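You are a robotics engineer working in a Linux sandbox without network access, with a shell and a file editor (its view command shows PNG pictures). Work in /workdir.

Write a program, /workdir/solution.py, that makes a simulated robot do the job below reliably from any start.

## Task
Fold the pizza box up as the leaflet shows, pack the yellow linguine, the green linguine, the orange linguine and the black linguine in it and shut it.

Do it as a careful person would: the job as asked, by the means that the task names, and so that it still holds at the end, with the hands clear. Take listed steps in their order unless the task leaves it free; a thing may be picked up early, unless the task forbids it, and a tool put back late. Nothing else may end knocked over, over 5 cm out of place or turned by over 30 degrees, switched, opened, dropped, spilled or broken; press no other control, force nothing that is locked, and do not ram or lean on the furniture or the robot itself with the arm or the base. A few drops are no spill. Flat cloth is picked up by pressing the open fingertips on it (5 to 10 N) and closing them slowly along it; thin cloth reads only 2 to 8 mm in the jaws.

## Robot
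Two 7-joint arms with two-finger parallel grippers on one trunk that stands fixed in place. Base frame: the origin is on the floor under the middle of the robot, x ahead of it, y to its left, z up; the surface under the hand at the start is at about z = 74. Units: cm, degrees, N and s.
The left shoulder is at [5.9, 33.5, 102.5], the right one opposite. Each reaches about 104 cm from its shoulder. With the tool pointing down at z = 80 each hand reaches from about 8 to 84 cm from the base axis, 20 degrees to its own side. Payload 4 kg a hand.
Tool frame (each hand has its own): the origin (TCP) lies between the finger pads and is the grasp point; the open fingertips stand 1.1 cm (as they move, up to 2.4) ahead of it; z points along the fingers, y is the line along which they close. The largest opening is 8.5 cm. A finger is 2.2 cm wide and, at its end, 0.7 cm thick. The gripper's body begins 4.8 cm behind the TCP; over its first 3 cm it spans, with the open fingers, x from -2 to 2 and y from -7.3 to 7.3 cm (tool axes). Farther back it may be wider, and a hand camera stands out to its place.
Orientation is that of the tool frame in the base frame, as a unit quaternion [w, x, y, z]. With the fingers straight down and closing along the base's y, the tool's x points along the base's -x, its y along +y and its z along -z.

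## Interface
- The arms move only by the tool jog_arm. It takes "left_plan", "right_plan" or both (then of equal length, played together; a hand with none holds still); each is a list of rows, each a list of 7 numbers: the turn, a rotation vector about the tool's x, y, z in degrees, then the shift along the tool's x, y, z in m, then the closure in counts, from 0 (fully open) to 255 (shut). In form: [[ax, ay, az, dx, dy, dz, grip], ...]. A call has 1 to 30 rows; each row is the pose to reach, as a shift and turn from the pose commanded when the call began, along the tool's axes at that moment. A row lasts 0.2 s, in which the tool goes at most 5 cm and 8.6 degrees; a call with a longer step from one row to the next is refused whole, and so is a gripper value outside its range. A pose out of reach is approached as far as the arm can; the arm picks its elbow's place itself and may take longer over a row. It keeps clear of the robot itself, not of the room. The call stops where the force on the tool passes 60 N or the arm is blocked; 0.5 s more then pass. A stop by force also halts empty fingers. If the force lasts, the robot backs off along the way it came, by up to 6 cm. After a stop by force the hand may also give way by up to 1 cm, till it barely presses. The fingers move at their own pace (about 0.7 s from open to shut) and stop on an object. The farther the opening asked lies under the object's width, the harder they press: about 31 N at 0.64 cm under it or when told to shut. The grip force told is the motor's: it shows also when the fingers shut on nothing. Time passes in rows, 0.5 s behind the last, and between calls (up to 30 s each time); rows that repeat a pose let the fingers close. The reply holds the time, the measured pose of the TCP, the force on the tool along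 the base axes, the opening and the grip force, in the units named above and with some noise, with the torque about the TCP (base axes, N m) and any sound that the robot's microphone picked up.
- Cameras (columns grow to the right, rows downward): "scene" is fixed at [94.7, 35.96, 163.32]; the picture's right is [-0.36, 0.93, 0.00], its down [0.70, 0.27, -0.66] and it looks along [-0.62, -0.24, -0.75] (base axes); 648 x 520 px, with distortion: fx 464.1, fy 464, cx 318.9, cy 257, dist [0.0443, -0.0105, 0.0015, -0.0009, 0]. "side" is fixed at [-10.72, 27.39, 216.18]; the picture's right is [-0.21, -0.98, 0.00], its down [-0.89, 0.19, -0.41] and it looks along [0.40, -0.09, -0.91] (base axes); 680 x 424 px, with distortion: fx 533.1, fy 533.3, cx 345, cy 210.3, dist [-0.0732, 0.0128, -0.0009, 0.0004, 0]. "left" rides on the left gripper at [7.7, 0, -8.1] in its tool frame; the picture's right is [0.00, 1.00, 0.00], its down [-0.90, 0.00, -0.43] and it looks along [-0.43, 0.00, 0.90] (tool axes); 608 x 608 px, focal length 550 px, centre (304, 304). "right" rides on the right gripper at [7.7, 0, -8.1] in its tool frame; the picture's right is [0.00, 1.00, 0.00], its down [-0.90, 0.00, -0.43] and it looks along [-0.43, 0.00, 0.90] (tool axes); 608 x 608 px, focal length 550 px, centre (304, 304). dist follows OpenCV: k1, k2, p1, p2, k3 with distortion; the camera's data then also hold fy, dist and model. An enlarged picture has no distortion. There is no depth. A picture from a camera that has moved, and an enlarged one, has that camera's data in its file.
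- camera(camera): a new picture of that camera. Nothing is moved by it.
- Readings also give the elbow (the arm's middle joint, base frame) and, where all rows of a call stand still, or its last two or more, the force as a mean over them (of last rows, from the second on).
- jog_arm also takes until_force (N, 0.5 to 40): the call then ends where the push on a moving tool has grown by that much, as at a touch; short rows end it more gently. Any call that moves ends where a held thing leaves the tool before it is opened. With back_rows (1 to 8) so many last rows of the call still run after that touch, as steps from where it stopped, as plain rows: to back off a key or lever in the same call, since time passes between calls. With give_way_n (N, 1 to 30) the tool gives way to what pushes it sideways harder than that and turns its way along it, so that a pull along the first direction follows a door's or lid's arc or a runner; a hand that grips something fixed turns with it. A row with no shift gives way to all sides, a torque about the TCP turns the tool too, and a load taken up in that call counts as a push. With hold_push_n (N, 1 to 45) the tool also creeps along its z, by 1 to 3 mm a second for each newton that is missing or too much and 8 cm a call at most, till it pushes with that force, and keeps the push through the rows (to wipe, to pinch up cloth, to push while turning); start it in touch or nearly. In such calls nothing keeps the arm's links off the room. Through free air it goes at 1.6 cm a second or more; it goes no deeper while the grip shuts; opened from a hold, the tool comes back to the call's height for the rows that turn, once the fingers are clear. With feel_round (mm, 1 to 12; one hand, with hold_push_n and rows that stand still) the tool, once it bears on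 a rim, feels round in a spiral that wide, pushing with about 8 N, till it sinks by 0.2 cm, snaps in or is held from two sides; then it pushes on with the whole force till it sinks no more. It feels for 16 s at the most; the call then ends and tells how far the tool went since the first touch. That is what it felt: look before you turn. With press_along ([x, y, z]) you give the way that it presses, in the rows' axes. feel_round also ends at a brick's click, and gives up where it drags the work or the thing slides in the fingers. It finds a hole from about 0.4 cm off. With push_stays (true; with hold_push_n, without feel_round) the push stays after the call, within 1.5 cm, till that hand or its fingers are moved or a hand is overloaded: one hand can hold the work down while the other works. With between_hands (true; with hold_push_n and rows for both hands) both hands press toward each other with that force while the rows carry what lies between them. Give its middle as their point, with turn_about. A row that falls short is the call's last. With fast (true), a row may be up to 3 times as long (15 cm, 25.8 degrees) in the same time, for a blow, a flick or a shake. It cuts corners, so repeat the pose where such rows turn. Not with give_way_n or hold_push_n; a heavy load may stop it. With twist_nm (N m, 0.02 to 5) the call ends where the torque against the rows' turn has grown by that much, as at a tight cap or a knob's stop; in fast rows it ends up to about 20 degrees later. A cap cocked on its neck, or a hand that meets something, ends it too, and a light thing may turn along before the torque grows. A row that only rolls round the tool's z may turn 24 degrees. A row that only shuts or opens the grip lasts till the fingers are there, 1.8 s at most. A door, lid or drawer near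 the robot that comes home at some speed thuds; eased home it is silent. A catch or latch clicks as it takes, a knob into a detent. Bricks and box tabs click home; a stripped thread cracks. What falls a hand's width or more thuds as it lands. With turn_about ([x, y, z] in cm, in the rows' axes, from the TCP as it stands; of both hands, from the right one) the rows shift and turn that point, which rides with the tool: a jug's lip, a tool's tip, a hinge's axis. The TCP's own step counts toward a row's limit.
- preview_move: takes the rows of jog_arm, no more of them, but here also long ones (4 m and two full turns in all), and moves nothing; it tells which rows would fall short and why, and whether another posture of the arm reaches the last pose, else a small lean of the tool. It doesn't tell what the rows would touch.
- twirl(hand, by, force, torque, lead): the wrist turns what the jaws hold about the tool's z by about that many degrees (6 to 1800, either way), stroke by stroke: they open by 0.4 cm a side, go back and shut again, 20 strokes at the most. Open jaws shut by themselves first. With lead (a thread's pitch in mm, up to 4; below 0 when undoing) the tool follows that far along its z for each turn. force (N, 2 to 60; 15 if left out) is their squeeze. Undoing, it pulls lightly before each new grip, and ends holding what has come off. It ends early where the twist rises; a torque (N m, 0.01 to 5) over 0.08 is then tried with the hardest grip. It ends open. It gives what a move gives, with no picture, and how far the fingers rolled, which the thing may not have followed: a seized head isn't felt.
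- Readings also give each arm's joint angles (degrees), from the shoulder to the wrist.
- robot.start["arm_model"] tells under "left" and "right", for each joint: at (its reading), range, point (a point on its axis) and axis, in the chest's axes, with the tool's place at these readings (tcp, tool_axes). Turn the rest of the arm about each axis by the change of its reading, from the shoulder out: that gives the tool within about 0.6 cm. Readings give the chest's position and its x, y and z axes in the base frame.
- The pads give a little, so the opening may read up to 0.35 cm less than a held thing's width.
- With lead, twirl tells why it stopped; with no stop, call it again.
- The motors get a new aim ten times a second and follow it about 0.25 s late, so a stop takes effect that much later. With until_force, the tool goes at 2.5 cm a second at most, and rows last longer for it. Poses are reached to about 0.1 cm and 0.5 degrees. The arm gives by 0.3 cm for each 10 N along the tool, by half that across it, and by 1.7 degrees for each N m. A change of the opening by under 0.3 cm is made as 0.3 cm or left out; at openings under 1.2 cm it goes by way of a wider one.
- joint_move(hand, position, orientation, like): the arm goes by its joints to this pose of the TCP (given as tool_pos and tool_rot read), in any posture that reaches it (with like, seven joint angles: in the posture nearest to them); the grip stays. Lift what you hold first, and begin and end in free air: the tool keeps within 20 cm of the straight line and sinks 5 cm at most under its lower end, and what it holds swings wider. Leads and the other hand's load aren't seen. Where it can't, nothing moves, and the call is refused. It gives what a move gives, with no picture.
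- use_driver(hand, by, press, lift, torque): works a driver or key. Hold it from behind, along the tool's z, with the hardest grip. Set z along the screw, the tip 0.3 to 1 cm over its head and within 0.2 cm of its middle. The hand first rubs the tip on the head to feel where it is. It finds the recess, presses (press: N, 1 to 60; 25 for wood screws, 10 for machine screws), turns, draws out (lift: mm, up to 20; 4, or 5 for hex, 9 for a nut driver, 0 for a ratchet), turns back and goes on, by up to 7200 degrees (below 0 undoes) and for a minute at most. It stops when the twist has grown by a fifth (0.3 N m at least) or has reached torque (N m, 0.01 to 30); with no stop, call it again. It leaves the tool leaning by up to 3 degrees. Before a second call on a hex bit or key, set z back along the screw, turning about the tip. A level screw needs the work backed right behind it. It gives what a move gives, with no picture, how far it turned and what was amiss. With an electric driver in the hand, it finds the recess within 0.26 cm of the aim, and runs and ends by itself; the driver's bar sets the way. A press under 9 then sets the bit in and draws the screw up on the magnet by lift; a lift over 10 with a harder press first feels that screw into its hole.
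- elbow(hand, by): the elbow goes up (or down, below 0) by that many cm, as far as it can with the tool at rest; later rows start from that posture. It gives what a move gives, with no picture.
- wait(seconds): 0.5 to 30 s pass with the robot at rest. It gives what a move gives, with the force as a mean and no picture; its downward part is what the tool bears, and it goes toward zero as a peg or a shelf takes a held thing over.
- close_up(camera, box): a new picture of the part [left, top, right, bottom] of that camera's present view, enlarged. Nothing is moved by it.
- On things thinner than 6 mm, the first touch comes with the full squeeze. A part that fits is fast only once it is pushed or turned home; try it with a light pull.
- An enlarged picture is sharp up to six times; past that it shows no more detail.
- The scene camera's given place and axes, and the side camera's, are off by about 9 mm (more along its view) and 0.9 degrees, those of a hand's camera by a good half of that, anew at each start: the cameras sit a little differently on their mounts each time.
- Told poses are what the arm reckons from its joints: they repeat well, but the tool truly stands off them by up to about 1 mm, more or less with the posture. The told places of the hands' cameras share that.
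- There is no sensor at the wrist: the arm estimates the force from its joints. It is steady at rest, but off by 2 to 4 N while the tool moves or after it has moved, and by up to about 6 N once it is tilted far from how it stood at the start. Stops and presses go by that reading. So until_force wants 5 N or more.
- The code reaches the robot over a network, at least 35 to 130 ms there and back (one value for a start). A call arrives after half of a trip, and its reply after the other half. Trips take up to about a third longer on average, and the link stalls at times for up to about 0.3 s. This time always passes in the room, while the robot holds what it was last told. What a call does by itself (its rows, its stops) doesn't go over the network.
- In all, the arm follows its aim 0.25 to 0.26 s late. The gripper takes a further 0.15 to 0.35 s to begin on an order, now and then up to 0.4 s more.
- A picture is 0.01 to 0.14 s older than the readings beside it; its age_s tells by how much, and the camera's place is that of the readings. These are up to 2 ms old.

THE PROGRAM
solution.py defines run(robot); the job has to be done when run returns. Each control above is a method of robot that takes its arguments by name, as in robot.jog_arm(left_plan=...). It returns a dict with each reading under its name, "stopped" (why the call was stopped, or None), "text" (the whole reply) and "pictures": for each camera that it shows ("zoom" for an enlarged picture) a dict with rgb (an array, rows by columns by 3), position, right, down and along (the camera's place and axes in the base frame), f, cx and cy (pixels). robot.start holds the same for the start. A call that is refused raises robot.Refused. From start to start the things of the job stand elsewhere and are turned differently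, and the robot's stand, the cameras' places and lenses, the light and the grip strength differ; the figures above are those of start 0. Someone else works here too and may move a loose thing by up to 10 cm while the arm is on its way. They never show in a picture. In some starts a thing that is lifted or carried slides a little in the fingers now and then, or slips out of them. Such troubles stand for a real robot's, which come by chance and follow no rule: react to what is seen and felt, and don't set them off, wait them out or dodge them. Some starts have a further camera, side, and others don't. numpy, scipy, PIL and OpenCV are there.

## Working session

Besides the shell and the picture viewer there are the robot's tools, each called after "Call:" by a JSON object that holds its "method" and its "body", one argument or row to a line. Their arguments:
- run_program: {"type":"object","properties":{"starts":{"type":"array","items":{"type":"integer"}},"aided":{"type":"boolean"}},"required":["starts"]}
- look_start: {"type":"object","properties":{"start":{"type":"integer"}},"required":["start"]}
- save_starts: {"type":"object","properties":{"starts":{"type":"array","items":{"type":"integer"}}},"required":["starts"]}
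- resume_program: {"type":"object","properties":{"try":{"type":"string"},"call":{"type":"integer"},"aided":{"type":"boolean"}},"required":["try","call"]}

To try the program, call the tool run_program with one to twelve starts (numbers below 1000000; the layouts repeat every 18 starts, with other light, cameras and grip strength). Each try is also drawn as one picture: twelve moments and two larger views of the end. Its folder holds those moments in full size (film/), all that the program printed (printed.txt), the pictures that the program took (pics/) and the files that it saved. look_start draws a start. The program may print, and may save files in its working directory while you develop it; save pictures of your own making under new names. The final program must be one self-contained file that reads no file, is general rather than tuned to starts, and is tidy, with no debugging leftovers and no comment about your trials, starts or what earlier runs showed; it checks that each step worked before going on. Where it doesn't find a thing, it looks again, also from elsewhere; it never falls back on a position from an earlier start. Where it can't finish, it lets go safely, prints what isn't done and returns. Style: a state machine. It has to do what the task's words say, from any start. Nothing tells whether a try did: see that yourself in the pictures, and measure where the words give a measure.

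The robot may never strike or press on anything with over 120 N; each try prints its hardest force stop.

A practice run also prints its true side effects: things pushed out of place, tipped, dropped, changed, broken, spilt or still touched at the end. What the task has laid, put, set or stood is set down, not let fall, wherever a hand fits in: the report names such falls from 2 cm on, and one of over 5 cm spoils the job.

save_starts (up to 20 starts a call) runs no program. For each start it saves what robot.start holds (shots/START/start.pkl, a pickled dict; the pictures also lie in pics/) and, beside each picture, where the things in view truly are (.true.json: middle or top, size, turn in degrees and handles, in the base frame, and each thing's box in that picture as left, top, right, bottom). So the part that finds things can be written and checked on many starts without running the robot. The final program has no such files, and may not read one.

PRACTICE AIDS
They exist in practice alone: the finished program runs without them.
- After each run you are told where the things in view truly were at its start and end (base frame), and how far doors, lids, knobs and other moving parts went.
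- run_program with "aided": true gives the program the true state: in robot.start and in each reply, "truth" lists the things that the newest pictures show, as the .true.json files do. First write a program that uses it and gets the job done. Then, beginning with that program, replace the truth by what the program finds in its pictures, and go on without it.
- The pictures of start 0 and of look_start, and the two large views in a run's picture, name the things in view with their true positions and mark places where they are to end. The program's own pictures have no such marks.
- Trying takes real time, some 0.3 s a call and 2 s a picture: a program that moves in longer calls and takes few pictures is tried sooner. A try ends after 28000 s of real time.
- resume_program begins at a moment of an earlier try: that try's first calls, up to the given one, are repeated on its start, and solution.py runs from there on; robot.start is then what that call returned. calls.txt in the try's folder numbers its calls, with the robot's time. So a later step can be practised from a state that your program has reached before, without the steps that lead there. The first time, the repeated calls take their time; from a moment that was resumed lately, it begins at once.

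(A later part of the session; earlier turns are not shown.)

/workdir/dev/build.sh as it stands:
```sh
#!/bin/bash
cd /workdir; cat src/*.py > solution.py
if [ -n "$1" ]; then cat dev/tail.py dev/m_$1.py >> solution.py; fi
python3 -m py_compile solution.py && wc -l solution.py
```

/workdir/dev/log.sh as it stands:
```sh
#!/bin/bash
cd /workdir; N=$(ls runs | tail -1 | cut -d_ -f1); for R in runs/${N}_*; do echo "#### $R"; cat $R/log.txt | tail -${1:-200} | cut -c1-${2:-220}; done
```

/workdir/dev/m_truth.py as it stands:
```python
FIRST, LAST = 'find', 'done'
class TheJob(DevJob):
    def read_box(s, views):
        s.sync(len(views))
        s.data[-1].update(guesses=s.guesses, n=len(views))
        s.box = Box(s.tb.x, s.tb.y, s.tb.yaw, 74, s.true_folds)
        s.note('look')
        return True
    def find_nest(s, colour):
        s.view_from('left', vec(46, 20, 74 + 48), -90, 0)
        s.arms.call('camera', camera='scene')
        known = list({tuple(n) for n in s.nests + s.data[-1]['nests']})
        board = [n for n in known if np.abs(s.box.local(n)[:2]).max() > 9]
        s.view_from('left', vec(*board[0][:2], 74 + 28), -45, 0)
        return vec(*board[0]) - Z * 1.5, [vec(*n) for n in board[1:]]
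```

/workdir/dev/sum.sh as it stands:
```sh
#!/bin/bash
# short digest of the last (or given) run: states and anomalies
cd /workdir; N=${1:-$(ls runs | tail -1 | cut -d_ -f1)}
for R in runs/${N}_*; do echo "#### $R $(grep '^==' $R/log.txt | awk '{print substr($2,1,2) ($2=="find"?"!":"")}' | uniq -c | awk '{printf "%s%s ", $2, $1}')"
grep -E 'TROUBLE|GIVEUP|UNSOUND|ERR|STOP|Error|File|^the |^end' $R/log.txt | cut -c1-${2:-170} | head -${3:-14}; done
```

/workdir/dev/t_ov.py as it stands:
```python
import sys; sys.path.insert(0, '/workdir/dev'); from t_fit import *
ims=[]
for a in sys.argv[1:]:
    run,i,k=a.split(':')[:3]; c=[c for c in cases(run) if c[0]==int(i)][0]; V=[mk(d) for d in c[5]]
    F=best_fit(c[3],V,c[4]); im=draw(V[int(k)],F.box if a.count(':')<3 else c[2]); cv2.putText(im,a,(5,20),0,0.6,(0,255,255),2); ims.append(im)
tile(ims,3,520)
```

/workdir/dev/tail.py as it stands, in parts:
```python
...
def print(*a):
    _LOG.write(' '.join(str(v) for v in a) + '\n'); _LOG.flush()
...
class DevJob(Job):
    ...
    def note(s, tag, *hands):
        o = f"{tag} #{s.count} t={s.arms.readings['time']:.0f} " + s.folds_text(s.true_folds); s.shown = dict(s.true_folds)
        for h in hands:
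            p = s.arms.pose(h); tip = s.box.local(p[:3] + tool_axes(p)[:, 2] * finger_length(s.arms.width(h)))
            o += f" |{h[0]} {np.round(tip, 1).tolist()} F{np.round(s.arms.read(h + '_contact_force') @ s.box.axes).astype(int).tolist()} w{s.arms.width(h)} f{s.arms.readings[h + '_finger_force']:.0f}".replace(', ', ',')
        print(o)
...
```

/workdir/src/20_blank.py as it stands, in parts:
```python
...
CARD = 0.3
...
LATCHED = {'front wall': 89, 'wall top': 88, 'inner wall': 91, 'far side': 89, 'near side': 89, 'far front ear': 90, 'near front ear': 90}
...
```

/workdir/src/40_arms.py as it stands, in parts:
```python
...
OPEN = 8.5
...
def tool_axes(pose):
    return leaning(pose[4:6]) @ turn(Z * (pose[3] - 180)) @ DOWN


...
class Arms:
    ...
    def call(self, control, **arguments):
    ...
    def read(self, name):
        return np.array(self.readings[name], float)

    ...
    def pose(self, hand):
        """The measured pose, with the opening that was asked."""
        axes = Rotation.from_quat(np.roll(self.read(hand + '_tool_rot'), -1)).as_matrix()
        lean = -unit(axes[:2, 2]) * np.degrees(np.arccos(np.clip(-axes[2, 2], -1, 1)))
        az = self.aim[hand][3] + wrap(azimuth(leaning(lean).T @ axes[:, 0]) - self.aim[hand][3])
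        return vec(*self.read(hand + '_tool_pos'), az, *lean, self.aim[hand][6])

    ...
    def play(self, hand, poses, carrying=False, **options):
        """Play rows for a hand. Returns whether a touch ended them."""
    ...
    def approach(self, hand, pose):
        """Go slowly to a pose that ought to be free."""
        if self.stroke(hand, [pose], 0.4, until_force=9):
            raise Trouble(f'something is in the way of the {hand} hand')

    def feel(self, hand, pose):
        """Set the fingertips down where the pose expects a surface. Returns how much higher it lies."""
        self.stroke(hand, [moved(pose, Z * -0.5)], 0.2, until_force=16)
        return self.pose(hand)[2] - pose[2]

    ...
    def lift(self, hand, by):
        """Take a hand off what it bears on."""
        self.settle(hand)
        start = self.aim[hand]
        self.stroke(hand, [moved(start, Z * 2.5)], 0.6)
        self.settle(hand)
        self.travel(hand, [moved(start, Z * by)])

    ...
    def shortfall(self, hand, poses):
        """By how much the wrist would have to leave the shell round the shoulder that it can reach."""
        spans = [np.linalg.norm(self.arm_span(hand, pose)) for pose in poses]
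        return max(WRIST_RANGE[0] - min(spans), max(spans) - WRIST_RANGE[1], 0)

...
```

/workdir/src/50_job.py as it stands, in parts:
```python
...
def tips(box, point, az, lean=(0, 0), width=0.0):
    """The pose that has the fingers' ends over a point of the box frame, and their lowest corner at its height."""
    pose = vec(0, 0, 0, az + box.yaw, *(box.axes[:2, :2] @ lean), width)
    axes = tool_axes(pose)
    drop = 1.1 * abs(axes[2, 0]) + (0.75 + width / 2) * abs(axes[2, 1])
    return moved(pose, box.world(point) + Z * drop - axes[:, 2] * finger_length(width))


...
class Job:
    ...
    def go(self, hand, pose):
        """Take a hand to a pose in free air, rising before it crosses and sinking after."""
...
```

Call:
{"method": "run_program", "body": {
  "starts": [38,41,43,46],
  "aided": true
}}

```text
start 38: the program ran to its end; ended at 828 s after 534 calls; force stops 0; side effects: none; picture: runs/055_start38/film.png
truly, at the start (base frame, cm): pizza box middle [47.7, -26.6, 74.1], turned 152.0 degrees; linguine middle [45.0, 14.1, 76.5], turned -132.0 degrees; pizza box inside top [47.6, -26.8, 74.3], turned 152.0 degrees; linguine middle [39.3, 7.7, 76.5], turned -62.0 degrees; linguine middle [51.9, 8.0, 76.5], turned 8.0 degrees; linguine middle [46.2, 1.6, 76.5], turned 78.0 degrees; pasta nest board middle [45.6, 7.8, 74.5], turned 48.0 degrees; pizza box back wall middle [42.6, -36.2, 74.1], turned to -0.0 degrees (shut 90.0, open 0.0); pizza box right side middle [38.5, -21.8, 74.1], turned to 0.0 degrees (shut 90.0, open 0.0); pizza box left side middle [56.8, -31.4, 74.1], turned to 0.0 degrees (shut 90.0, open 0.0); pizza box front wall middle [52.7, -17.0, 74.1], turned to -0.0 degrees (shut 90.0, open 0.0); pizza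 box right back ear middle [33.5, -31.3, 74.1], turned to 0.0 degrees (shut 90.0, open 0.0); pizza box wall top middle [53.9, -14.8, 74.1], turned to -0.0 degrees (shut 90.0, open 0.0); pizza box left back ear middle [51.8, -40.9, 74.1], turned to 0.0 degrees (shut 90.0, open 0.0); pizza box right front ear middle [43.7, -12.0, 74.1], turned to -0.0 degrees (shut 90.0, open 0.0); pizza box left front ear middle [61.9, -21.6, 74.1], turned to -0.0 degrees (shut 90.0, open 0.0)
truly, at the end (base frame, cm): pizza box middle [46.3, -27.1, 74.1], turned 180.0 degrees; linguine middle [45.0, 14.1, 76.5], turned -132.0 degrees; pizza box inside top [46.3, -27.2, 74.3], turned 180.0 degrees; linguine middle [39.3, 7.7, 76.5], turned -62.0 degrees; linguine middle [51.9, 8.0, 76.5], turned 8.0 degrees; linguine middle [46.2, 1.6, 76.5], turned 78.0 degrees; pizza box lid flap middle [46.2, -50.3, 89.3], turned to 76.6 degrees (shut 90.0, open 0.0); pizza box wall top middle [46.3, -18.7, 78.5], turned to 87.1 degrees (shut 90.0, open 0.0); pizza box lid middle [46.2, -45.1, 82.3], turned to 5.0 degrees (shut 90.0, open 0.0); pizza box right side middle [38.1, -27.0, 76.3], turned to 88.9 degrees (shut 90.0, open 0.0); pizza box right front ear middle [40.8, -18.7, 76.3], turned to 89.5 degrees (shut 90.0, open 0.0); pizza box inner wall middle [46.3, -19.1, 76.4], turned to 92.0 degrees (shut 90.0, open 0.0); pizza box front wall middle [46.3, -18.4, 76.3], turned to 89.3 degrees (shut 90.0, open 0.0); pizza box right lid wing middle [38.3, -44.2, 83.7], turned to 82.8 degrees (shut 90.0, open 0.0); pizza box left lid wing middle [54.1, -44.3, 83.7], turned to 83.6 degrees (shut 90.0, open 0.0); pizza box left front ear middle [51.8, -18.7, 76.3], turned to 89.5 degrees (shut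 90.0, open 0.0)
truly, parts that move: pizza box back wall turns from 90 (shut) to 0 (open) degrees: -0 at the start, -1.5 to 38.2 on the way, 37.5 at the end; pizza box right side turns from 90 (shut) to 0 (open) degrees: 0 at the start, 0 to 135.3 on the way, 88.9 at the end; pizza box left side turns from 90 (shut) to 0 (open) degrees: 0 at the start, 0 to 135.1 on the way, 88.9 at the end; pizza box front wall turns from 90 (shut) to 0 (open) degrees: -0 at the start, -0.2 to 91.6 on the way, 89.3 at the end; pizza box right back ear turns from 90 (shut) to 0 (open) degrees: 0 at the start, -2 to 139.9 on the way, 84 at the end; pizza box wall top turns from 90 (shut) to 0 (open) degrees: -0 at the start, -0.7 to 91.8 on the way, 87.1 at the end; pizza box left back ear turns from 90 (shut) to 0 (open) degrees: 0 at the start, -1.6 to 139.6 on the way, 84 at the end; pizza box right front ear turns from 90 (shut) to 0 (open) degrees: -0 at the start, -2 to 140.9 on the way, 89.5 at the end

start 41: the program ran to its end; ended at 882 s after 567 calls; force stops 0; side effects: none; picture: runs/055_start41/film.png
truly, at the start (base frame, cm): pizza box middle [62.4, -21.8, 74.1], turned 157.0 degrees; linguine middle [59.4, 15.5, 76.5], turned -167.0 degrees; pizza box inside top [62.4, -22.0, 74.3], turned 157.0 degrees; linguine middle [51.0, 13.5, 76.5], turned -97.0 degrees; linguine middle [61.5, 6.5, 76.5], turned -27.0 degrees; linguine middle [53.1, 4.6, 76.5], turned 43.0 degrees; pizza box right side middle [52.9, -17.8, 74.1], turned to 0.0 degrees (shut 90.0, open 0.0); pizza box right back ear middle [48.8, -27.8, 74.1], turned to 0.0 degrees (shut 90.0, open 0.0); pasta nest board middle [56.2, 10.0, 74.5], turned 13.0 degrees;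 pizza box back wall middle [58.2, -31.8, 74.1], turned to -0.0 degrees (shut 90.0, open 0.0); pizza box right front ear middle [57.2, -7.7, 74.1], turned to -0.0 degrees (shut 90.0, open 0.0); press piston middle [65.5, 32.5, 75.4], turned 90.0 degrees; pizza box right lid wing middle [45.5, -38.0, 74.1], turned to 0.0 degrees (shut 90.0, open 0.0); pizza box front wall middle [66.6, -11.9, 74.1], turned to -0.0 degrees (shut 90.0, open 0.0); thumb nut middle [73.5, 25.0, 77.3], turned 90.0 degrees; thumb nut middle [73.5, 31.0, 77.3], turned 90.0 degrees
truly, at the end (base frame, cm): pizza box middle [50.5, -21.2, 74.1], turned 180.0 degrees; linguine middle [59.4, 15.5, 76.5], turned -167.0 degrees; pizza box inside top [50.5, -21.4, 74.3], turned 180.0 degrees; linguine middle [51.0, 13.5, 76.5], turned -97.0 degrees; linguine middle [61.5, 6.5, 76.5], turned -27.0 degrees; linguine middle [53.1, 4.6, 76.5], turned 43.0 degrees; pizza box lid flap middle [50.4, -45.1, 88.6], turned to 80.4 degrees (shut 90.0, open 0.0); pizza box wall top middle [50.5, -12.9, 78.5], turned to 88.2 degrees (shut 90.0, open 0.0); pizza box right side middle [42.3, -21.2, 76.3], turned to 89.2 degrees (shut 90.0, open 0.0); pizza box lid middle [50.5, -39.6, 82.0], turned to -0.3 degrees (shut 90.0, open 0.0); pizza box right front ear middle [45.0, -12.9, 76.3], turned to 89.5 degrees (shut 90.0, open 0.0); pizza box inner wall middle [50.5, -13.2, 76.4], turned to 90.9 degrees (shut 90.0, open 0.0); pizza box front wall middle [50.5, -12.5, 76.3], turned to 89.3 degrees (shut 90.0, open 0.0); pizza box right lid wing middle [42.7, -38.8, 83.4], turned to 89.1 degrees (shut 90.0, open 0.0); pizza box left lid wing middle [58.3, -38.8, 83.4], turned to 83.2 degrees (shut 90.0, open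 0.0); pizza box right back ear middle [44.7, -29.8, 76.3], turned to 84.6 degrees (shut 90.0, open 0.0)
truly, parts that move: pizza box right side turns from 90 (shut) to 0 (open) degrees: 0 at the start, 0 to 134.6 on the way, 89.2 at the end; pizza box right back ear turns from 90 (shut) to 0 (open) degrees: 0 at the start, -0.8 to 143 on the way, 84.6 at the end; pizza box back wall turns from 90 (shut) to 0 (open) degrees: -0 at the start, -1.3 to 40.1 on the way, 39 at the end; pizza box right front ear turns from 90 (shut) to 0 (open) degrees: -0 at the start, -0.8 to 142.8 on the way, 89.5 at the end; pizza box right lid wing turns from 90 (shut) to 0 (open) degrees: 0 at the start, 0 to 150.5 on the way, 89.1 at the end; pizza box front wall turns from 90 (shut) to 0 (open) degrees: -0 at the start, -0.2 to 92.3 on the way, 89.3 at the end; pizza box lid turns from 90 (shut) to 0 (open) degrees: 0 at the start, -0.8 to 10.1 on the way, -0.3 at the end; pizza box lid flap turns from 90 (shut) to 0 (open) degrees: 0 at the start, 0 to 138.3 on the way, 80.4 at the end

start 43: the program ran to its end; ended at 786 s after 505 calls; force stops 0; side effects: none; picture: runs/055_start43/film.png
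truly, at the start (base frame, cm): pizza box middle [44.9, -14.1, 74.1], turned 167.0 degrees; linguine middle [39.7, 14.6, 76.5], turned 51.0 degrees; pizza box inside top [44.8, -14.3, 74.3], turned 167.0 degrees; linguine middle [45.1, 21.3, 76.5], turned 121.0 degrees; linguine middle [32.5, 20.4, 76.5], turned -169.0 degrees; linguine middle [37.9, 27.1, 76.5], turned -99.0 degrees; pizza box left side middle [54.9, -16.5, 74.1], turned to 0.0 degrees (shut 90.0, open 0.0); pizza box left back ear middle [52.4, -26.9, 74.1], turned to 0.0 degrees (shut 90.0, open 0.0); pizza box back wall middle [42.4, -24.7, 74.1], turned to -0.0 degrees (shut 90.0, open 0.0); pizza box left front ear middle [57.4, -5.7, 74.1], turned to -0.0 degrees (shut 90.0, open 0.0); pizza box leaflet middle [73.3, -29.0, 87.3], turned -102.0 degrees; pizza box front wall middle [47.3, -3.6, 74.1], turned to -0.0 degrees (shut 90.0, open 0.0); pizza box right side middle [34.8, -11.8, 74.1], turned to 0.0 degrees (shut 90.0, open 0.0); pizza box left lid wing middle [49.1, -37.1, 74.1], turned to 0.0 degrees (shut 90.0, open 0.0); pizza box wall top middle [47.9, -1.1, 74.1], turned to -0.0 degrees (shut 90.0, open 0.0); pizza box right back ear middle [32.4, -22.3, 74.1], turned to 0.0 degrees (shut 90.0, open 0.0)
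truly, at the end (base frame, cm): pizza box middle [43.1, -14.7, 74.1], turned 179.0 degrees; linguine middle [39.7, 14.6, 76.5], turned 51.0 degrees; pizza box inside top [43.1, -14.9, 74.3], turned 179.0 degrees; linguine middle [45.1, 21.3, 76.5], turned 121.0 degrees; linguine middle [32.5, 20.4, 76.5], turned -169.0 degrees; linguine middle [37.9, 27.1, 76.5], turned -99.0 degrees; pizza box lid flap middle [42.5, -38.4, 88.7], turned to 80.8 degrees (shut 90.0, open 0.0); pizza box wall top middle [43.3, -6.4, 78.5], turned to 86.1 degrees (shut 90.0, open 0.0); pizza box lid middle [42.7, -33.0, 82.1], turned to -0.1 degrees (shut 90.0, open 0.0); pizza box right side middle [34.9, -14.5, 76.3], turned to 88.9 degrees (shut 90.0, open 0.0); pizza box right front ear middle [37.8, -6.2, 76.4], turned to 89.5 degrees (shut 90.0, open 0.0); pizza box inner wall middle [43.2, -6.7, 76.4], turned to 92.9 degrees (shut 90.0, open 0.0); pizza box front wall middle [43.3, -6.0, 76.3], turned to 89.3 degrees (shut 90.0, open 0.0); pizza box right lid wing middle [34.8, -32.0, 83.5], turned to 85.3 degrees (shut 90.0, open 0.0); pizza box left lid wing middle [50.6, -32.3, 83.5], turned to 82.8 degrees (shut 90.0, open 0.0); pizza box left front ear middle [48.7, -6.5, 76.4], turned to 89.5 degrees (shut 90.0, open 0.0)
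truly, parts that move: pizza box left side turns from 90 (shut) to 0 (open) degrees: 0 at the start, 0 to 134.7 on the way, 88.9 at the end; pizza box left back ear turns from 90 (shut) to 0 (open) degrees: 0 at the start, -1.1 to 142.6 on the way, 84.3 at the end; pizza box back wall turns from 90 (shut) to 0 (open) degrees: -0 at the start, -6.3 to 40.3 on the way, 39.6 at the end; pizza box left front ear turns from 90 (shut) to 0 (open) degrees: -0 at the start, -1.1 to 143.9 on the way, 89.5 at the end; pizza box front wall turns from 90 (shut) to 0 (open) degrees: -0 at the start, -0.2 to 91.6 on the way, 89.3 at the end; pizza box right side turns from 90 (shut) to 0 (open) degrees: 0 at the start, 0 to 137.3 on the way, 88.9 at the end; pizza box left lid wing turns from 90 (shut) to 0 (open) degrees: 0 at the start, 0 to 142.5 on the way, 82.8 at the end; pizza box wall top turns from 90 (shut) to 0 (open) degrees: -0 at the start, -0 to 88.9 on the way, 86.1 at the end

start 46: the program ran to its end; ended at 885 s after 587 calls; force stops 1, the hardest at 60 N; side effects: none; picture: runs/055_start46/film.png
truly, at the start (base frame, cm): pizza box middle [43.6, -15.9, 74.1], turned -158.0 degrees; linguine middle [43.2, 13.7, 76.5], turned 28.0 degrees; pizza box inside top [43.6, -16.1, 74.3], turned -158.0 degrees; linguine middle [50.8, 17.8, 76.5], turned 98.0 degrees; linguine middle [38.8, 21.8, 76.5], turned 168.0 degrees; linguine middle [46.4, 25.9, 76.5], turned -122.0 degrees; pizza box back wall middle [47.6, -25.9, 74.1], turned to -0.0 degrees (shut 90.0, open 0.0); pizza box left back ear middle [57.1, -22.0, 74.1], turned to 0.0 degrees (shut 90.0, open 0.0); pizza box left side middle [53.1, -12.0, 74.1], turned to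 0.0 degrees (shut 90.0, open 0.0); pizza box leaflet middle [75.6, -22.8, 87.3], turned -78.0 degrees; pizza box lid middle [51.5, -35.5, 74.1], turned to 0.0 degrees (shut 90.0, open 0.0); pizza box left lid wing middle [60.3, -32.2, 74.1], turned to 0.0 degrees (shut 90.0, open 0.0); pizza box right back ear middle [38.1, -29.8, 74.1], turned to 0.0 degrees (shut 90.0, open 0.0); pizza box right side middle [34.0, -19.8, 74.1], turned to 0.0 degrees (shut 90.0, open 0.0); pizza box front wall middle [39.5, -5.9, 74.1], turned to -0.0 degrees (shut 90.0, open 0.0); pizza box left front ear middle [49.0, -1.8, 74.1], turned to -0.0 degrees (shut 90.0, open 0.0)
truly, at the end (base frame, cm): pizza box middle [46.3, -24.0, 74.1], turned -176.0 degrees; linguine middle [43.2, 13.7, 76.5], turned 28.0 degrees; pizza box inside top [46.3, -24.2, 74.3], turned -176.0 degrees; linguine middle [50.8, 17.8, 76.5], turned 98.0 degrees; linguine middle [38.8, 21.8, 76.5], turned 168.0 degrees; linguine middle [46.4, 25.9, 76.5], turned -122.0 degrees; pizza box lid flap middle [47.9, -47.7, 88.8], turned to 77.6 degrees (shut 90.0, open 0.0); pizza box wall top middle [45.7, -15.7, 78.5], turned to 90.2 degrees (shut 90.0, open 0.0); pizza box lid middle [47.5, -42.3, 82.1], turned to 0.1 degrees (shut 90.0, open 0.0); pizza box right side middle [38.1, -24.6, 76.3], turned to 89.1 degrees (shut 90.0, open 0.0); pizza box right front ear middle [40.2, -16.1, 76.3], turned to 89.5 degrees (shut 90.0, open 0.0); pizza box inner wall middle [45.7, -16.1, 76.3], turned to 88.9 degrees (shut 90.0, open 0.0); pizza box front wall middle [45.7, -15.4, 76.3], turned to 89.3 degrees (shut 90.0, open 0.0); pizza box left lid wing middle [55.4, -40.9, 83.5], turned to 82.5 degrees (shut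 90.0, open 0.0); pizza box right lid wing middle [39.6, -42.0, 83.5], turned to 84.3 degrees (shut 90.0, open 0.0); pizza box left front ear middle [51.1, -15.3, 76.3], turned to 89.5 degrees (shut 90.0, open 0.0)
truly, parts that move: pizza box back wall turns from 90 (shut) to 0 (open) degrees: -0 at the start, -1.3 to 40.5 on the way, 39.4 at the end; pizza box left back ear turns from 90 (shut) to 0 (open) degrees: 0 at the start, -0.4 to 141.4 on the way, 84.5 at the end; pizza box left side turns from 90 (shut) to 0 (open) degrees: 0 at the start, 0 to 134.4 on the way, 89.1 at the end; pizza box lid turns from 90 (shut) to 0 (open) degrees: 0 at the start, -0.4 to 10 on the way, 0.1 at the end; pizza box left lid wing turns from 90 (shut) to 0 (open) degrees: 0 at the start, 0 to 142.1 on the way, 82.5 at the end; pizza box right back ear turns from 90 (shut) to 0 (open) degrees: 0 at the start, -6.6 to 141.1 on the way, 84.5 at the end; pizza box right side turns from 90 (shut) to 0 (open) degrees: 0 at the start, 0 to 137.6 on the way, 89.1 at the end; pizza box front wall turns from 90 (shut) to 0 (open) degrees: -0 at the start, -0.3 to 91.3 on the way, 89.3 at the end
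```

```bash
cd /workdir; dev/sum.sh; tail -12 runs/055_start43/log.txt | cut -c1-200
```

```text
#### runs/055_start38 fi!1 ca1 si1 pl1 si1 ea4 in1 fr1 li2 pl1 li2 ba1 
UNSOUND front v45 177/312 d0.026 mv0.8 [IW=83] ERR 0.11 -0.71 -0.4 IW 83/91 #273 t=402 IW=91
  STOP stopped in row 8 (left hand): the arm was blocked (hand on something outside); the commanded pose is now the measured one
  STOP stopped in row 8 (left hand): the arm was blocked; the commanded pose is now the measured one
  STOP stopped in row 8 (left hand): the arm was blocked (hand on something outside); the commanded pose is now the measured one
  STOP stopped in row 8 (left hand): the arm was blocked; the commanded pose is now the measured one
  File "solution.py", line 1014, in look
  File "solution.py", line 1636, in read_tray
  File "solution.py", line 1031, in read_tray
AttributeError: 'list' object has no attribute 'update'
end #534 t=828 FS=89 NS=89 FFE=90 NFE=90 FBE=84 NBE=84 FW=89 WT=87 IW=92 BW=38 L=5 FWg=84 NWg=83 F=77
#### runs/055_start41 fi!1 ca1 si1 pl1 si1 ea4 in1 fr1 li1 pl1 li3 pl1 ba1 
  STOP stopped in row 8 (left hand): the arm was blocked (hand on something outside); the commanded pose is now the measured one
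  STOP stopped in row 8 (left hand): the arm was blocked; the commanded pose is now the measured one
  STOP stopped in row 8 (left hand): the arm was blocked; the commanded pose is now the measured one
  STOP stopped in row 8 (left hand): the arm was blocked (hand on something outside); the commanded pose is now the measured one
  STOP stopped in row 8 (left hand): the arm was blocked; the commanded pose is now the measured one
  File "solution.py", line 1014, in look
  File "solution.py", line 1636, in read_tray
  File "solution.py", line 1031, in read_tray
AttributeError: 'list' object has no attribute 'update'
end #567 t=882 FS=89 NS=89 FFE=90 NFE=90 FBE=84 NBE=85 FW=89 WT=88 IW=91 BW=39 FWg=83 NWg=89 F=80
#### runs/055_start43 fi!1 ca1 si1 pl1 si1 ea5 in1 fr1 li3 ba1 
look front v45 325/338 d0.017 mv0.2 [IW=24] ERR 0.16 -0.07 -0.4 IW 24/30 #279 t=410 IW=30
look front v47 244/317 d0.021 mv0.1 [IW=82] ERR 0.15 -0.11 -0.3 IW 82/91 #291 t=437 FW=2 IW=91
look lid v61 235/300 d0.035 mv0.4 [FWg=22] ERR -0.03 0.07 -0.0 FWg 22/28 #409 t=619 FWg=28
look lid v67 222/278 d0.032 mv0.2 [F=25] ERR 0.06 0.23 -0.0 F 25/33 #450 t=683 F=33
  File "solution.py", line 1014, in look
  File "solution.py", line 1636, in read_tray
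  File "solution.py", line 1031, in read_tray
AttributeError: 'list' object has no attribute 'update'
end #505 t=786 FS=89 NS=89 FFE=90 NFE=90 FBE=84 NBE=84 FW=89 WT=86 IW=93 BW=40 FWg=83 NWg=85 F=81
#### runs/055_start46 fi!1 ca1 si1 re1 fi!1 si1 pl1 si1 ea4 in1 fr1 li1 pl1 li2 ba1 
  STOP stopped in row 10 (left hand): the force on the tool passed its limit at 60 N (the readings are from after the stop); the commanded pose is now the measured one
TROUBLE stopped in row 10 (left hand): the force on the tool passed its limit at 60 N (the readings are from after the stop); the commanded pose is now the measured one [
look front v51 263/331 d0.018 mv0.3 [IW=22] ERR -0.05 -0.20 0.1 IW 22/29 #334 t=472 IW=29
  STOP stopped in row 8 (left hand): the arm was blocked (hand on something outside); the commanded pose is now the measured one
  STOP stopped in row 8 (left hand): the arm was blocked; the commanded pose is now the measured one
  STOP stopped in row 8 (left hand): the arm was blocked (hand on something outside); the commanded pose is now the measured one
  STOP stopped in row 8 (left hand): the arm was blocked; the commanded pose is now the measured one
  File "solution.py", line 1014, in look
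  File "solution.py", line 1636, in read_tray
  File "solution.py", line 1031, in read_tray
AttributeError: 'list' object has no attribute 'update'
end #587 t=884 FS=89 NS=89 FFE=90 NFE=90 FBE=84 NBE=84 FW=89 WT=90 IW=89 BW=39 FWg=82 NWg=84 F=78
look tray v73 333/364 d0.018 mv0.2 [FBE=85 NBE=84 BW=39] e 0.12 -0.17 -0.3  #505 t=786 NBE=84 BW=40
in back_wall
    self.look('tray')
  File "solution.py", line 1014, in look
    self.read_tray(views[:2])
  File "solution.py", line 1636, in read_tray
    super().read_tray(views); print('tray', f'lid {s.box.lid_angle:.0f}', {c[0]: np.round(p, 1).tolist() for c, p in s.in_tray.items()})
  File "solution.py", line 1031, in read_tray
    self.nests.update(nests)
AttributeError: 'list' object has no attribute 'update'

end #505 t=786 FS=89 NS=89 FFE=90 NFE=90 FBE=84 NBE=84 FW=89 WT=86 IW=93 BW=40 FWg=83 NWg=85 F=81
```

```bash
cd /workdir && sed -i 's/s\.nests/s.true_nests/g' dev/tail.py dev/m_truth.py && head -22 runs/055_start46/log.txt | cut -c1-260; sed -n '/== lid_edge/,$p' runs/055_start38/log.txt | head -44 | cut -c1-150; grep -h "^cal\|^survey" runs/055_*/log.txt | cut -c1-90
```

```text
== find #0 [ 45. -16.   0.]
survey 769/792 0.014 #15 t=19 
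== calibrate #15 [ 43.9 -15.8  22.2]
cal [-0.02 -0.22  1.21  0.07  0.15 -0.13] 451/517 0.016 #30 t=40 
cal [-0.03  0.11 -0.66  0.24 -0.37 -0.36] 645/655 0.014 #46 t=60 
== side #46 [ 43.6 -16.   22.2]
look sides v13 358/393 d0.018 mv0.0 [] e 0.07 -0.04 0.1  #60 t=76 
  STOP stopped in row 10 (left hand): the force on the tool passed its limit at 60 N (the readings are from after the stop); the commanded pose is now the measured one
TROUBLE stopped in row 10 (left hand): the force on the tool passed its limit at 60 N (the readings are from after the stop); the commanded pose is now the measured one ['side', 'raise_edge', 'crack', 'stroke', 'play']
at #65 t=86  |l [0.2,1.4,1.1] F[0,1,3] w8.56 f0 |r [-8.8,-3.8,0.2] F[1,-3,-1] w6.57 f1
   J [ 17.  61. -38. 117.  -8. -30.  50.] [ 22.  34.   5. 133. -20.  10. -65.]
== recover #65 [ 43.7 -16.   22.1]
== find #71 [ 43.7 -16.   22.1]
survey 698/793 0.015 #86 t=109 
look sides v19 377/394 d0.017 mv0.2 [] e 0.08 -0.00 0.3  #94 t=124 
== side #94 [ 44.3 -15.9  22.8]
look sides v21 354/393 d0.018 mv0.1 [] e 0.05 -0.03 -0.1  #106 t=137 
cracked -0.13 [0. 0.] #111 t=150 NS=45 |r [-7.0,-3.9,3.2] F[-16,-5,7] w6.85 f10
look sides v23 358/400 d0.018 mv1.0 [NS=18] e 0.11 -0.04 0.1  #119 t=156 NS=18
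look sides v25 359/395 d0.018 mv0.3 [] e 0.08 -0.02 0.1  #133 t=171 
bent #138 t=187 NS=138 NFE=-7 NBE=-7 |r [-3.5,-3.8,2.6] F[-6,-3,4] w4.43 f3
look sides v27 336/369 d0.019 mv0.2 [NS=79] e 0.08 -0.01 -0.2  #148 t=196 NS=80
== lid_edge #316 [ 45.2 -25.9  -0.6]
  STOP stopped in row 8 (left hand): the arm was blocked (hand on something outside); the commanded pose is now the measured one
look lid v51 282/344 d0.030 mv1.3 [] e -0.08 -0.14 0.1  #329 t=497 
cracked -0.14 [0. 0.] #334 t=510  |r [-4.7,-23.6,2.7] F[0,-1,-2] w6.51 f0
look lid v53 271/333 d0.033 mv1.2 [] e -0.07 -0.14 0.1  #342 t=516 
== lid_edge #342 [ 46.3 -27.1   0.8]
cracked -0.12 [0. 0.] #347 t=532 NWg=49 |r [-5.6,-23.5,2.9] F[-14,-2,6] w6.88 f9
look lid v55 280/335 d0.030 mv0.9 [NWg=21] e -0.09 -0.15 -0.0  #357 t=539 NWg=20
  STOP stopped in row 8 (left hand): the arm was blocked; the commanded pose is now the measured one
look lid v57 290/331 d0.028 mv0.8 [] e -0.05 -0.16 0.1  #376 t=564 
bent #381 t=581 NWg=142 |r [-3.1,-23.6,2.1] F[-1,0,4] w4.37 f1
look lid v59 266/309 d0.031 mv0.2 [NWg=83] e -0.06 -0.16 0.1  #391 t=589 NWg=83
== place #391 [ 46.6 -27.9   1.7]
slid #400 t=608  |r [-8.2,-0.0,2.0] F[2,0,-1] w0.28 f22
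look sides v61 360/462 d0.018 mv0.4 [] e -0.07 -0.09 0.2  #411 t=617 
== lid_edge #411 [ 45.4 -25.1   0.2]
  STOP stopped in row 8 (left hand): the arm was blocked (hand on something outside); the commanded pose is now the measured one
look lid v63 235/318 d0.033 mv1.3 [] e -0.09 -0.15 0.1  #426 t=638 
cracked -0.13 [0. 0.] #431 t=651 FWg=62 |r [5.6,-23.8,3.3] F[10,-2,4] w6.76 f6
look lid v65 240/309 d0.034 mv0.5 [FWg=24] e -0.13 -0.14 0.1  #439 t=657 FWg=28
  STOP stopped in row 8 (left hand): the arm was blocked; the commanded pose is now the measured one
look lid v67 260/309 d0.029 mv0.8 [] e -0.06 -0.14 0.1  #455 t=680 
bent #460 t=696 FWg=144 |r [3.4,-23.5,2.0] F[5,0,0] w4.4 f2
look lid v69 240/283 d0.031 mv0.1 [FWg=83] e -0.06 -0.14 0.2  #468 t=704 FWg=84
== lid_edge #468 [ 46.1 -27.3  -0.3]
cracked -0.14 [0. 0.] #473 t=721 F=66 |r [-0.0,-27.0,3.5] F[-2,-9,10] w6.85 f8
look lid v71 226/286 d0.032 mv0.1 [F=26] e -0.08 -0.04 0.0  #481 t=728 F=30
bent #486 t=747 F=135 |r [0.1,-25.2,2.2] F[-1,-4,1] w4.4 f2
look lid v73 185/249 d0.035 mv0.2 [F=81] e -0.07 -0.20 0.1  #494 t=755 F=78
== back_wall #494 [ 46.2 -27.4  -0.2]
look lid v75 205/250 d0.033 mv0.2 [F=78] e -0.06 -0.18 0.2  #509 t=775 
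flap pinched #513 t=785  |r [0.0,-29.4,1.6] F[2,1,0] w0.28 f22
behind #521 t=806 WT=87 IW=92 BW=19 L=4 |r [0.1,-25.7,2.8] F[3,-2,0] w0.0 f22
look tray v77 345/366 d0.018 mv0.3 [FBE=85 NBE=85 BW=40] e 0.02 -0.02 -0.2  #534 t=828 FBE=84 NBE=84 BW=38
in back_wall
    self.look('tray')
  File "solution.py", line 1014, in look
    self.read_tray(views[:2])
  File "solution.py", line 1636, in read_tray
    super().read_tray(views); print('tray', f'lid {s.box.lid_angle:.0f}', {c[0]: np.round(p, 1).tolist() for c, p in s.in_tray.items()})
  File "solution.py", line 1031, in read_tray
    self.nests.update(nests)
AttributeError: 'list' object has no attribute 'update'

survey 575/640 0.017 #15 t=19 
cal [-0.28  0.47 -0.41 -0.31 -0.14  0.48] 506/507 0.015 #28 t=37 
cal [-0.22  0.11 -0.1   0.17 -0.26  0.31] 511/635 0.015 #42 t=54 
survey 546/550 0.017 #13 t=17 
cal [-0.37  0.06 -0.56 -0.09 -0.04 -0.28] 456/476 0.016 #28 t=38 
cal [ 0.01 -0.25 -0.27  0.23 -0.16  0.36] 640/655 0.014 #45 t=60 
survey 802/803 0.014 #13 t=17 
cal [ 0.32  0.13 -0.12 -0.44  0.26  0.18] 540/556 0.015 #29 t=39 
cal [ 0.21  0.4   0.89  0.81 -0.19 -0.45] 596/612 0.014 #44 t=57 
survey 769/792 0.014 #15 t=19 
cal [-0.02 -0.22  1.21  0.07  0.15 -0.13] 451/517 0.016 #30 t=40 
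cal [-0.03  0.11 -0.66  0.24 -0.37 -0.36] 645/655 0.014 #46 t=60 
survey 698/793 0.015 #86 t=109 
```

```bash
cd /workdir && cat > dev/m_res.py <<'E'
exec(open('/dev/null').read()) if False else None
FIRST, LAST = 'exp', 'done'
RESUME = dict(folds={**LATCHED, 'near back ear': 84, 'far back ear': 83}, widths={'left': 8.5, 'right': 0})
class TheJob(DevJob):
    def resume(s):
        super().resume(); s.calibrated = True; s.work_place = s.box; s.looked_from = RESUME.get('looked')
    def exp(s):
        arms = s.arms
        for lean, force in ((45, 30), (45, 36), (45, 42), (35, 42)):
            p = [tips(s.box, (0, -18.5, z), -90, (0, lean), OPEN) for z in (6, 1.3, CARD)]
            print('short', arms.shortfall('left', p), np.round(arms.shoulder['left']))
            s.go('left', p[0]); arms.approach('left', p[1]); arms.feel('left', p[2]); s.note('felt', 'left')
            down = (-Z @ tool_axes(arms.aim['left'])).tolist()
            for k in range(2):
                try: arms.play('left', [arms.aim['left']] * 8, hold_push_n=force, push_stays=True, press_along=down)
                except Trouble as e: pass
                s.note(f'{lean} {force}', 'left'); print('   ', np.round(arms.read('left_joint angles'), 1), np.round(arms.pose('left')[3:6], 1), [l[:200] for l in arms.readings['text'].split('\n') if 'push' in l or 'creep' in l])
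            arms.lift('left', 6); arms.call('camera', camera='scene'); print('box', np.round([s.tb.x, s.tb.y, s.tb.yaw], 2))
        return 'done'
E
sed -i 1d dev/m_res.py; dev/build.sh res
```

```text
1638 solution.py
```

Call:
{"method": "resume_program", "body": {
  "try": "055_start38",
  "call": 316,
  "aided": true
}}

```text
start 38: the program ran to its end; ended at 537 s after 36 calls; force stops 0; side effects: none; picture: runs/056_start38/film.png
truly, at the start (base frame, cm): pizza box middle [47.7, -26.6, 74.1], turned 152.0 degrees; linguine middle [45.0, 14.1, 76.5], turned -132.0 degrees; pizza box inside top [47.6, -26.8, 74.3], turned 152.0 degrees; linguine middle [39.3, 7.7, 76.5], turned -62.0 degrees; linguine middle [51.9, 8.0, 76.5], turned 8.0 degrees; linguine middle [46.2, 1.6, 76.5], turned 78.0 degrees; pasta nest board middle [45.6, 7.8, 74.5], turned 48.0 degrees; pizza box back wall middle [42.6, -36.2, 74.1], turned to -0.0 degrees (shut 90.0, open 0.0); pizza box right side middle [38.5, -21.8, 74.1], turned to 0.0 degrees (shut 90.0, open 0.0); pizza box left side middle [56.8, -31.4, 74.1], turned to 0.0 degrees (shut 90.0, open 0.0); pizza box front wall middle [52.7, -17.0, 74.1], turned to -0.0 degrees (shut 90.0, open 0.0); pizza box right back ear middle [33.5, -31.3, 74.1], turned to 0.0 degrees (shut 90.0, open 0.0); pizza box wall top middle [53.9, -14.8, 74.1], turned to -0.0 degrees (shut 90.0, open 0.0); pizza box left back ear middle [51.8, -40.9, 74.1], turned to 0.0 degrees (shut 90.0, open 0.0); pizza box right front ear middle [43.7, -12.0, 74.1], turned to -0.0 degrees (shut 90.0, open 0.0); pizza box left front ear middle [61.9, -21.6, 74.1], turned to -0.0 degrees (shut 90.0, open 0.0)
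truly, at the end (base frame, cm): pizza box middle [46.6, -28.7, 74.2], turned 180.0 degrees; linguine middle [45.0, 14.1, 76.5], turned -132.0 degrees; pizza box inside top [46.6, -28.8, 74.3], turned 180.0 degrees; linguine middle [39.3, 7.7, 76.5], turned -62.0 degrees; linguine middle [51.9, 8.0, 76.5], turned 8.0 degrees; linguine middle [46.2, 1.6, 76.5], turned 78.0 degrees; pizza box lid middle [46.6, -49.8, 74.1], turned to 0.0 degrees (shut 90.0, open 0.0); pizza box back wall middle [46.6, -39.5, 74.1], turned to -0.0 degrees (shut 90.0, open 0.0); pizza box right back ear middle [40.9, -37.3, 76.3], turned to 81.2 degrees (shut 90.0, open 0.0); pizza box left back ear middle [52.4, -37.4, 76.3], turned to 80.3 degrees (shut 90.0, open 0.0); pizza box right lid wing middle [37.2, -50.0, 74.2], turned to 0.5 degrees (shut 90.0, open 0.0); pizza box left lid wing middle [55.9, -50.1, 74.2], turned to 0.2 degrees (shut 90.0, open 0.0); pizza box lid flap middle [46.5, -59.6, 74.2], turned to 0.1 degrees (shut 90.0, open 0.0); pizza box right side middle [38.5, -28.6, 76.3], turned to 89.3 degrees (shut 90.0, open 0.0); pizza box left side middle [54.8, -28.7, 76.3], turned to 89.3 degrees (shut 90.0, open 0.0); pizza box wall top middle [46.7, -20.3, 78.4], turned to 90.9 degrees (shut 90.0, open 0.0)
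truly, parts that move: pizza box back wall turns from 90 (shut) to 0 (open) degrees: -0 at the start, -1.5 to 0.5 on the way, -0 at the end; pizza box right side turns from 90 (shut) to 0 (open) degrees: 0 at the start, 0 to 135.3 on the way, 89.3 at the end; pizza box left side turns from 90 (shut) to 0 (open) degrees: 0 at the start, 0 to 135.1 on the way, 89.3 at the end; pizza box front wall turns from 90 (shut) to 0 (open) degrees: -0 at the start, -0.2 to 91.6 on the way, 89.3 at the end; pizza box right back ear turns from 90 (shut) to 0 (open) degrees: 0 at the start, -2 to 139.9 on the way, 81.2 at the end; pizza box wall top turns from 90 (shut) to 0 (open) degrees: -0 at the start, -0.7 to 91.8 on the way, 90.9 at the end; pizza box left back ear turns from 90 (shut) to 0 (open) degrees: 0 at the start, -1.6 to 139.6 on the way, 80.3 at the end; pizza box right front ear turns from 90 (shut) to 0 (open) degrees: -0 at the start, -2 to 140.9 on the way, 89.5 at the end
```

```bash
cd /workdir && dev/log.sh 50 260
```

```text
#### runs/056_start38
resume [ 49.  -14.7  95.4 -91.2   0.2  25.6   8.5] [ 44.4 -63.9  98.5 -90.6  -0.1   0.4   0. ]
== exp #4 [ 45.2 -25.9  -0.2]
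short 0 [  6.  34. 102.]
felt #7 t=487 FS=89 NS=89 FFE=90 NFE=90 FBE=80 NBE=81 FW=89 WT=88 IW=88 |l [-0.0,-18.5,1.0] F[-3,0,10] w8.53 f0
45 30 #8 t=490  |l [0.1,-18.8,1.0] F[-8,6,29] w8.56 f1
    [ 48.1  76.1 -18.2  46.4 -28.8  25.4  65.8] [-90.2   0.2  45.9] []
45 30 #9 t=492  |l [0.1,-18.8,1.0] F[-8,7,30] w8.56 f1
    [ 48.1  76.1 -18.3  46.4 -28.8  25.4  65.8] [-90.2   0.2  46.1] []
box [ 45.26 -26.06  -0.27]
short 0 [  6.  34. 102.]
felt #15 t=501  |l [0.1,-18.6,1.0] F[-1,-3,8] w8.53 f0
45 36 #16 t=504  |l [0.3,-18.9,1.0] F[-8,9,36] w8.56 f2
    [ 47.6  76.6 -19.7  45.9 -27.2  25.3  65.5] [-90.2   0.2  46.4] []
45 36 #17 t=506  |l [0.3,-18.9,1.0] F[-8,9,36] w8.56 f1
    [ 47.6  76.6 -19.7  45.8 -27.2  25.3  65.5] [-90.2   0.2  46.4] []
box [ 45.43 -26.37  -0.45]
short 0 [  6.  34. 102.]
felt #23 t=514  |l [-0.0,-18.6,1.0] F[-4,-1,9] w8.53 f0
  STOP stopped in row 8 (left hand): the arm was blocked (hand on something outside); the commanded pose is now the measured one
45 42 #24 t=517  |l [0.3,-19.1,1.1] F[-3,-3,6] w8.56 f1
    [ 47.2  76.8 -21.1  45.7 -25.2  25.   64.4] [-90.2   0.3  46.6] []
  STOP stopped in row 8 (left hand): the arm was blocked (hand on something outside); the commanded pose is now the measured one
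45 42 #25 t=520  |l [0.7,-19.7,1.1] F[-6,-2,7] w8.56 f0
    [ 46.4  78.1 -23.4  44.5 -24.9  24.4  66.1] [-90.3   0.4  48.2] []
box [ 45.99 -27.46  -0.18]
short 0.391086146415887 [  6.  34. 102.]
felt #31 t=529  |l [0.1,-18.6,0.9] F[-2,-2,7] w8.53 f0
  STOP stopped in row 8 (left hand): the arm was blocked (hand on something outside); the commanded pose is now the measured one
35 42 #32 t=532  |l [0.4,-19.1,0.9] F[-3,-2,4] w8.56 f1
    [ 53.9  79.1  -9.1  29.8 -18.3  42.8  47.5] [-90.5   0.5  36.6] []
  STOP stopped in row 8 (left hand): the arm was blocked (hand on something outside); the commanded pose is now the measured one
35 42 #33 t=534  |l [0.8,-19.8,1.0] F[-3,-1,6] w8.56 f1
    [ 53.4  80.1 -10.5  28.5 -18.6  42.   48.8] [-90.5   0.5  38.3] []
box [ 46.63 -28.69  -0.12]
end #36 t=537 FS=89 NS=89 FFE=90 NFE=90 FBE=80 NBE=81 FW=89 WT=91 IW=88
```

```bash
cd /workdir && grep -A3 UNSOUND runs/055_start38/log.txt | cut -c1-160; OMP_NUM_THREADS=1 python3 dev/t_ov.py 055_start38:45:0 055_start38:45:1 055_start38:45:1:t
```

```text
UNSOUND front v45 177/312 d0.026 mv0.8 [IW=83] ERR 0.11 -0.71 -0.4 IW 83/91 #273 t=402 IW=91
look front v47 462/625 d0.016 mv0.0 [IW=92] e 0.01 0.04 -0.4  #280 t=408 
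== front_wall #280 [ 45.  -25.8  -0.7]
raised #283 t=427 FFE=91 NFE=90 FW=86 IW=87 |l [-3.3,6.2,5.8] F[-2,2,1] w6.57 f2
```

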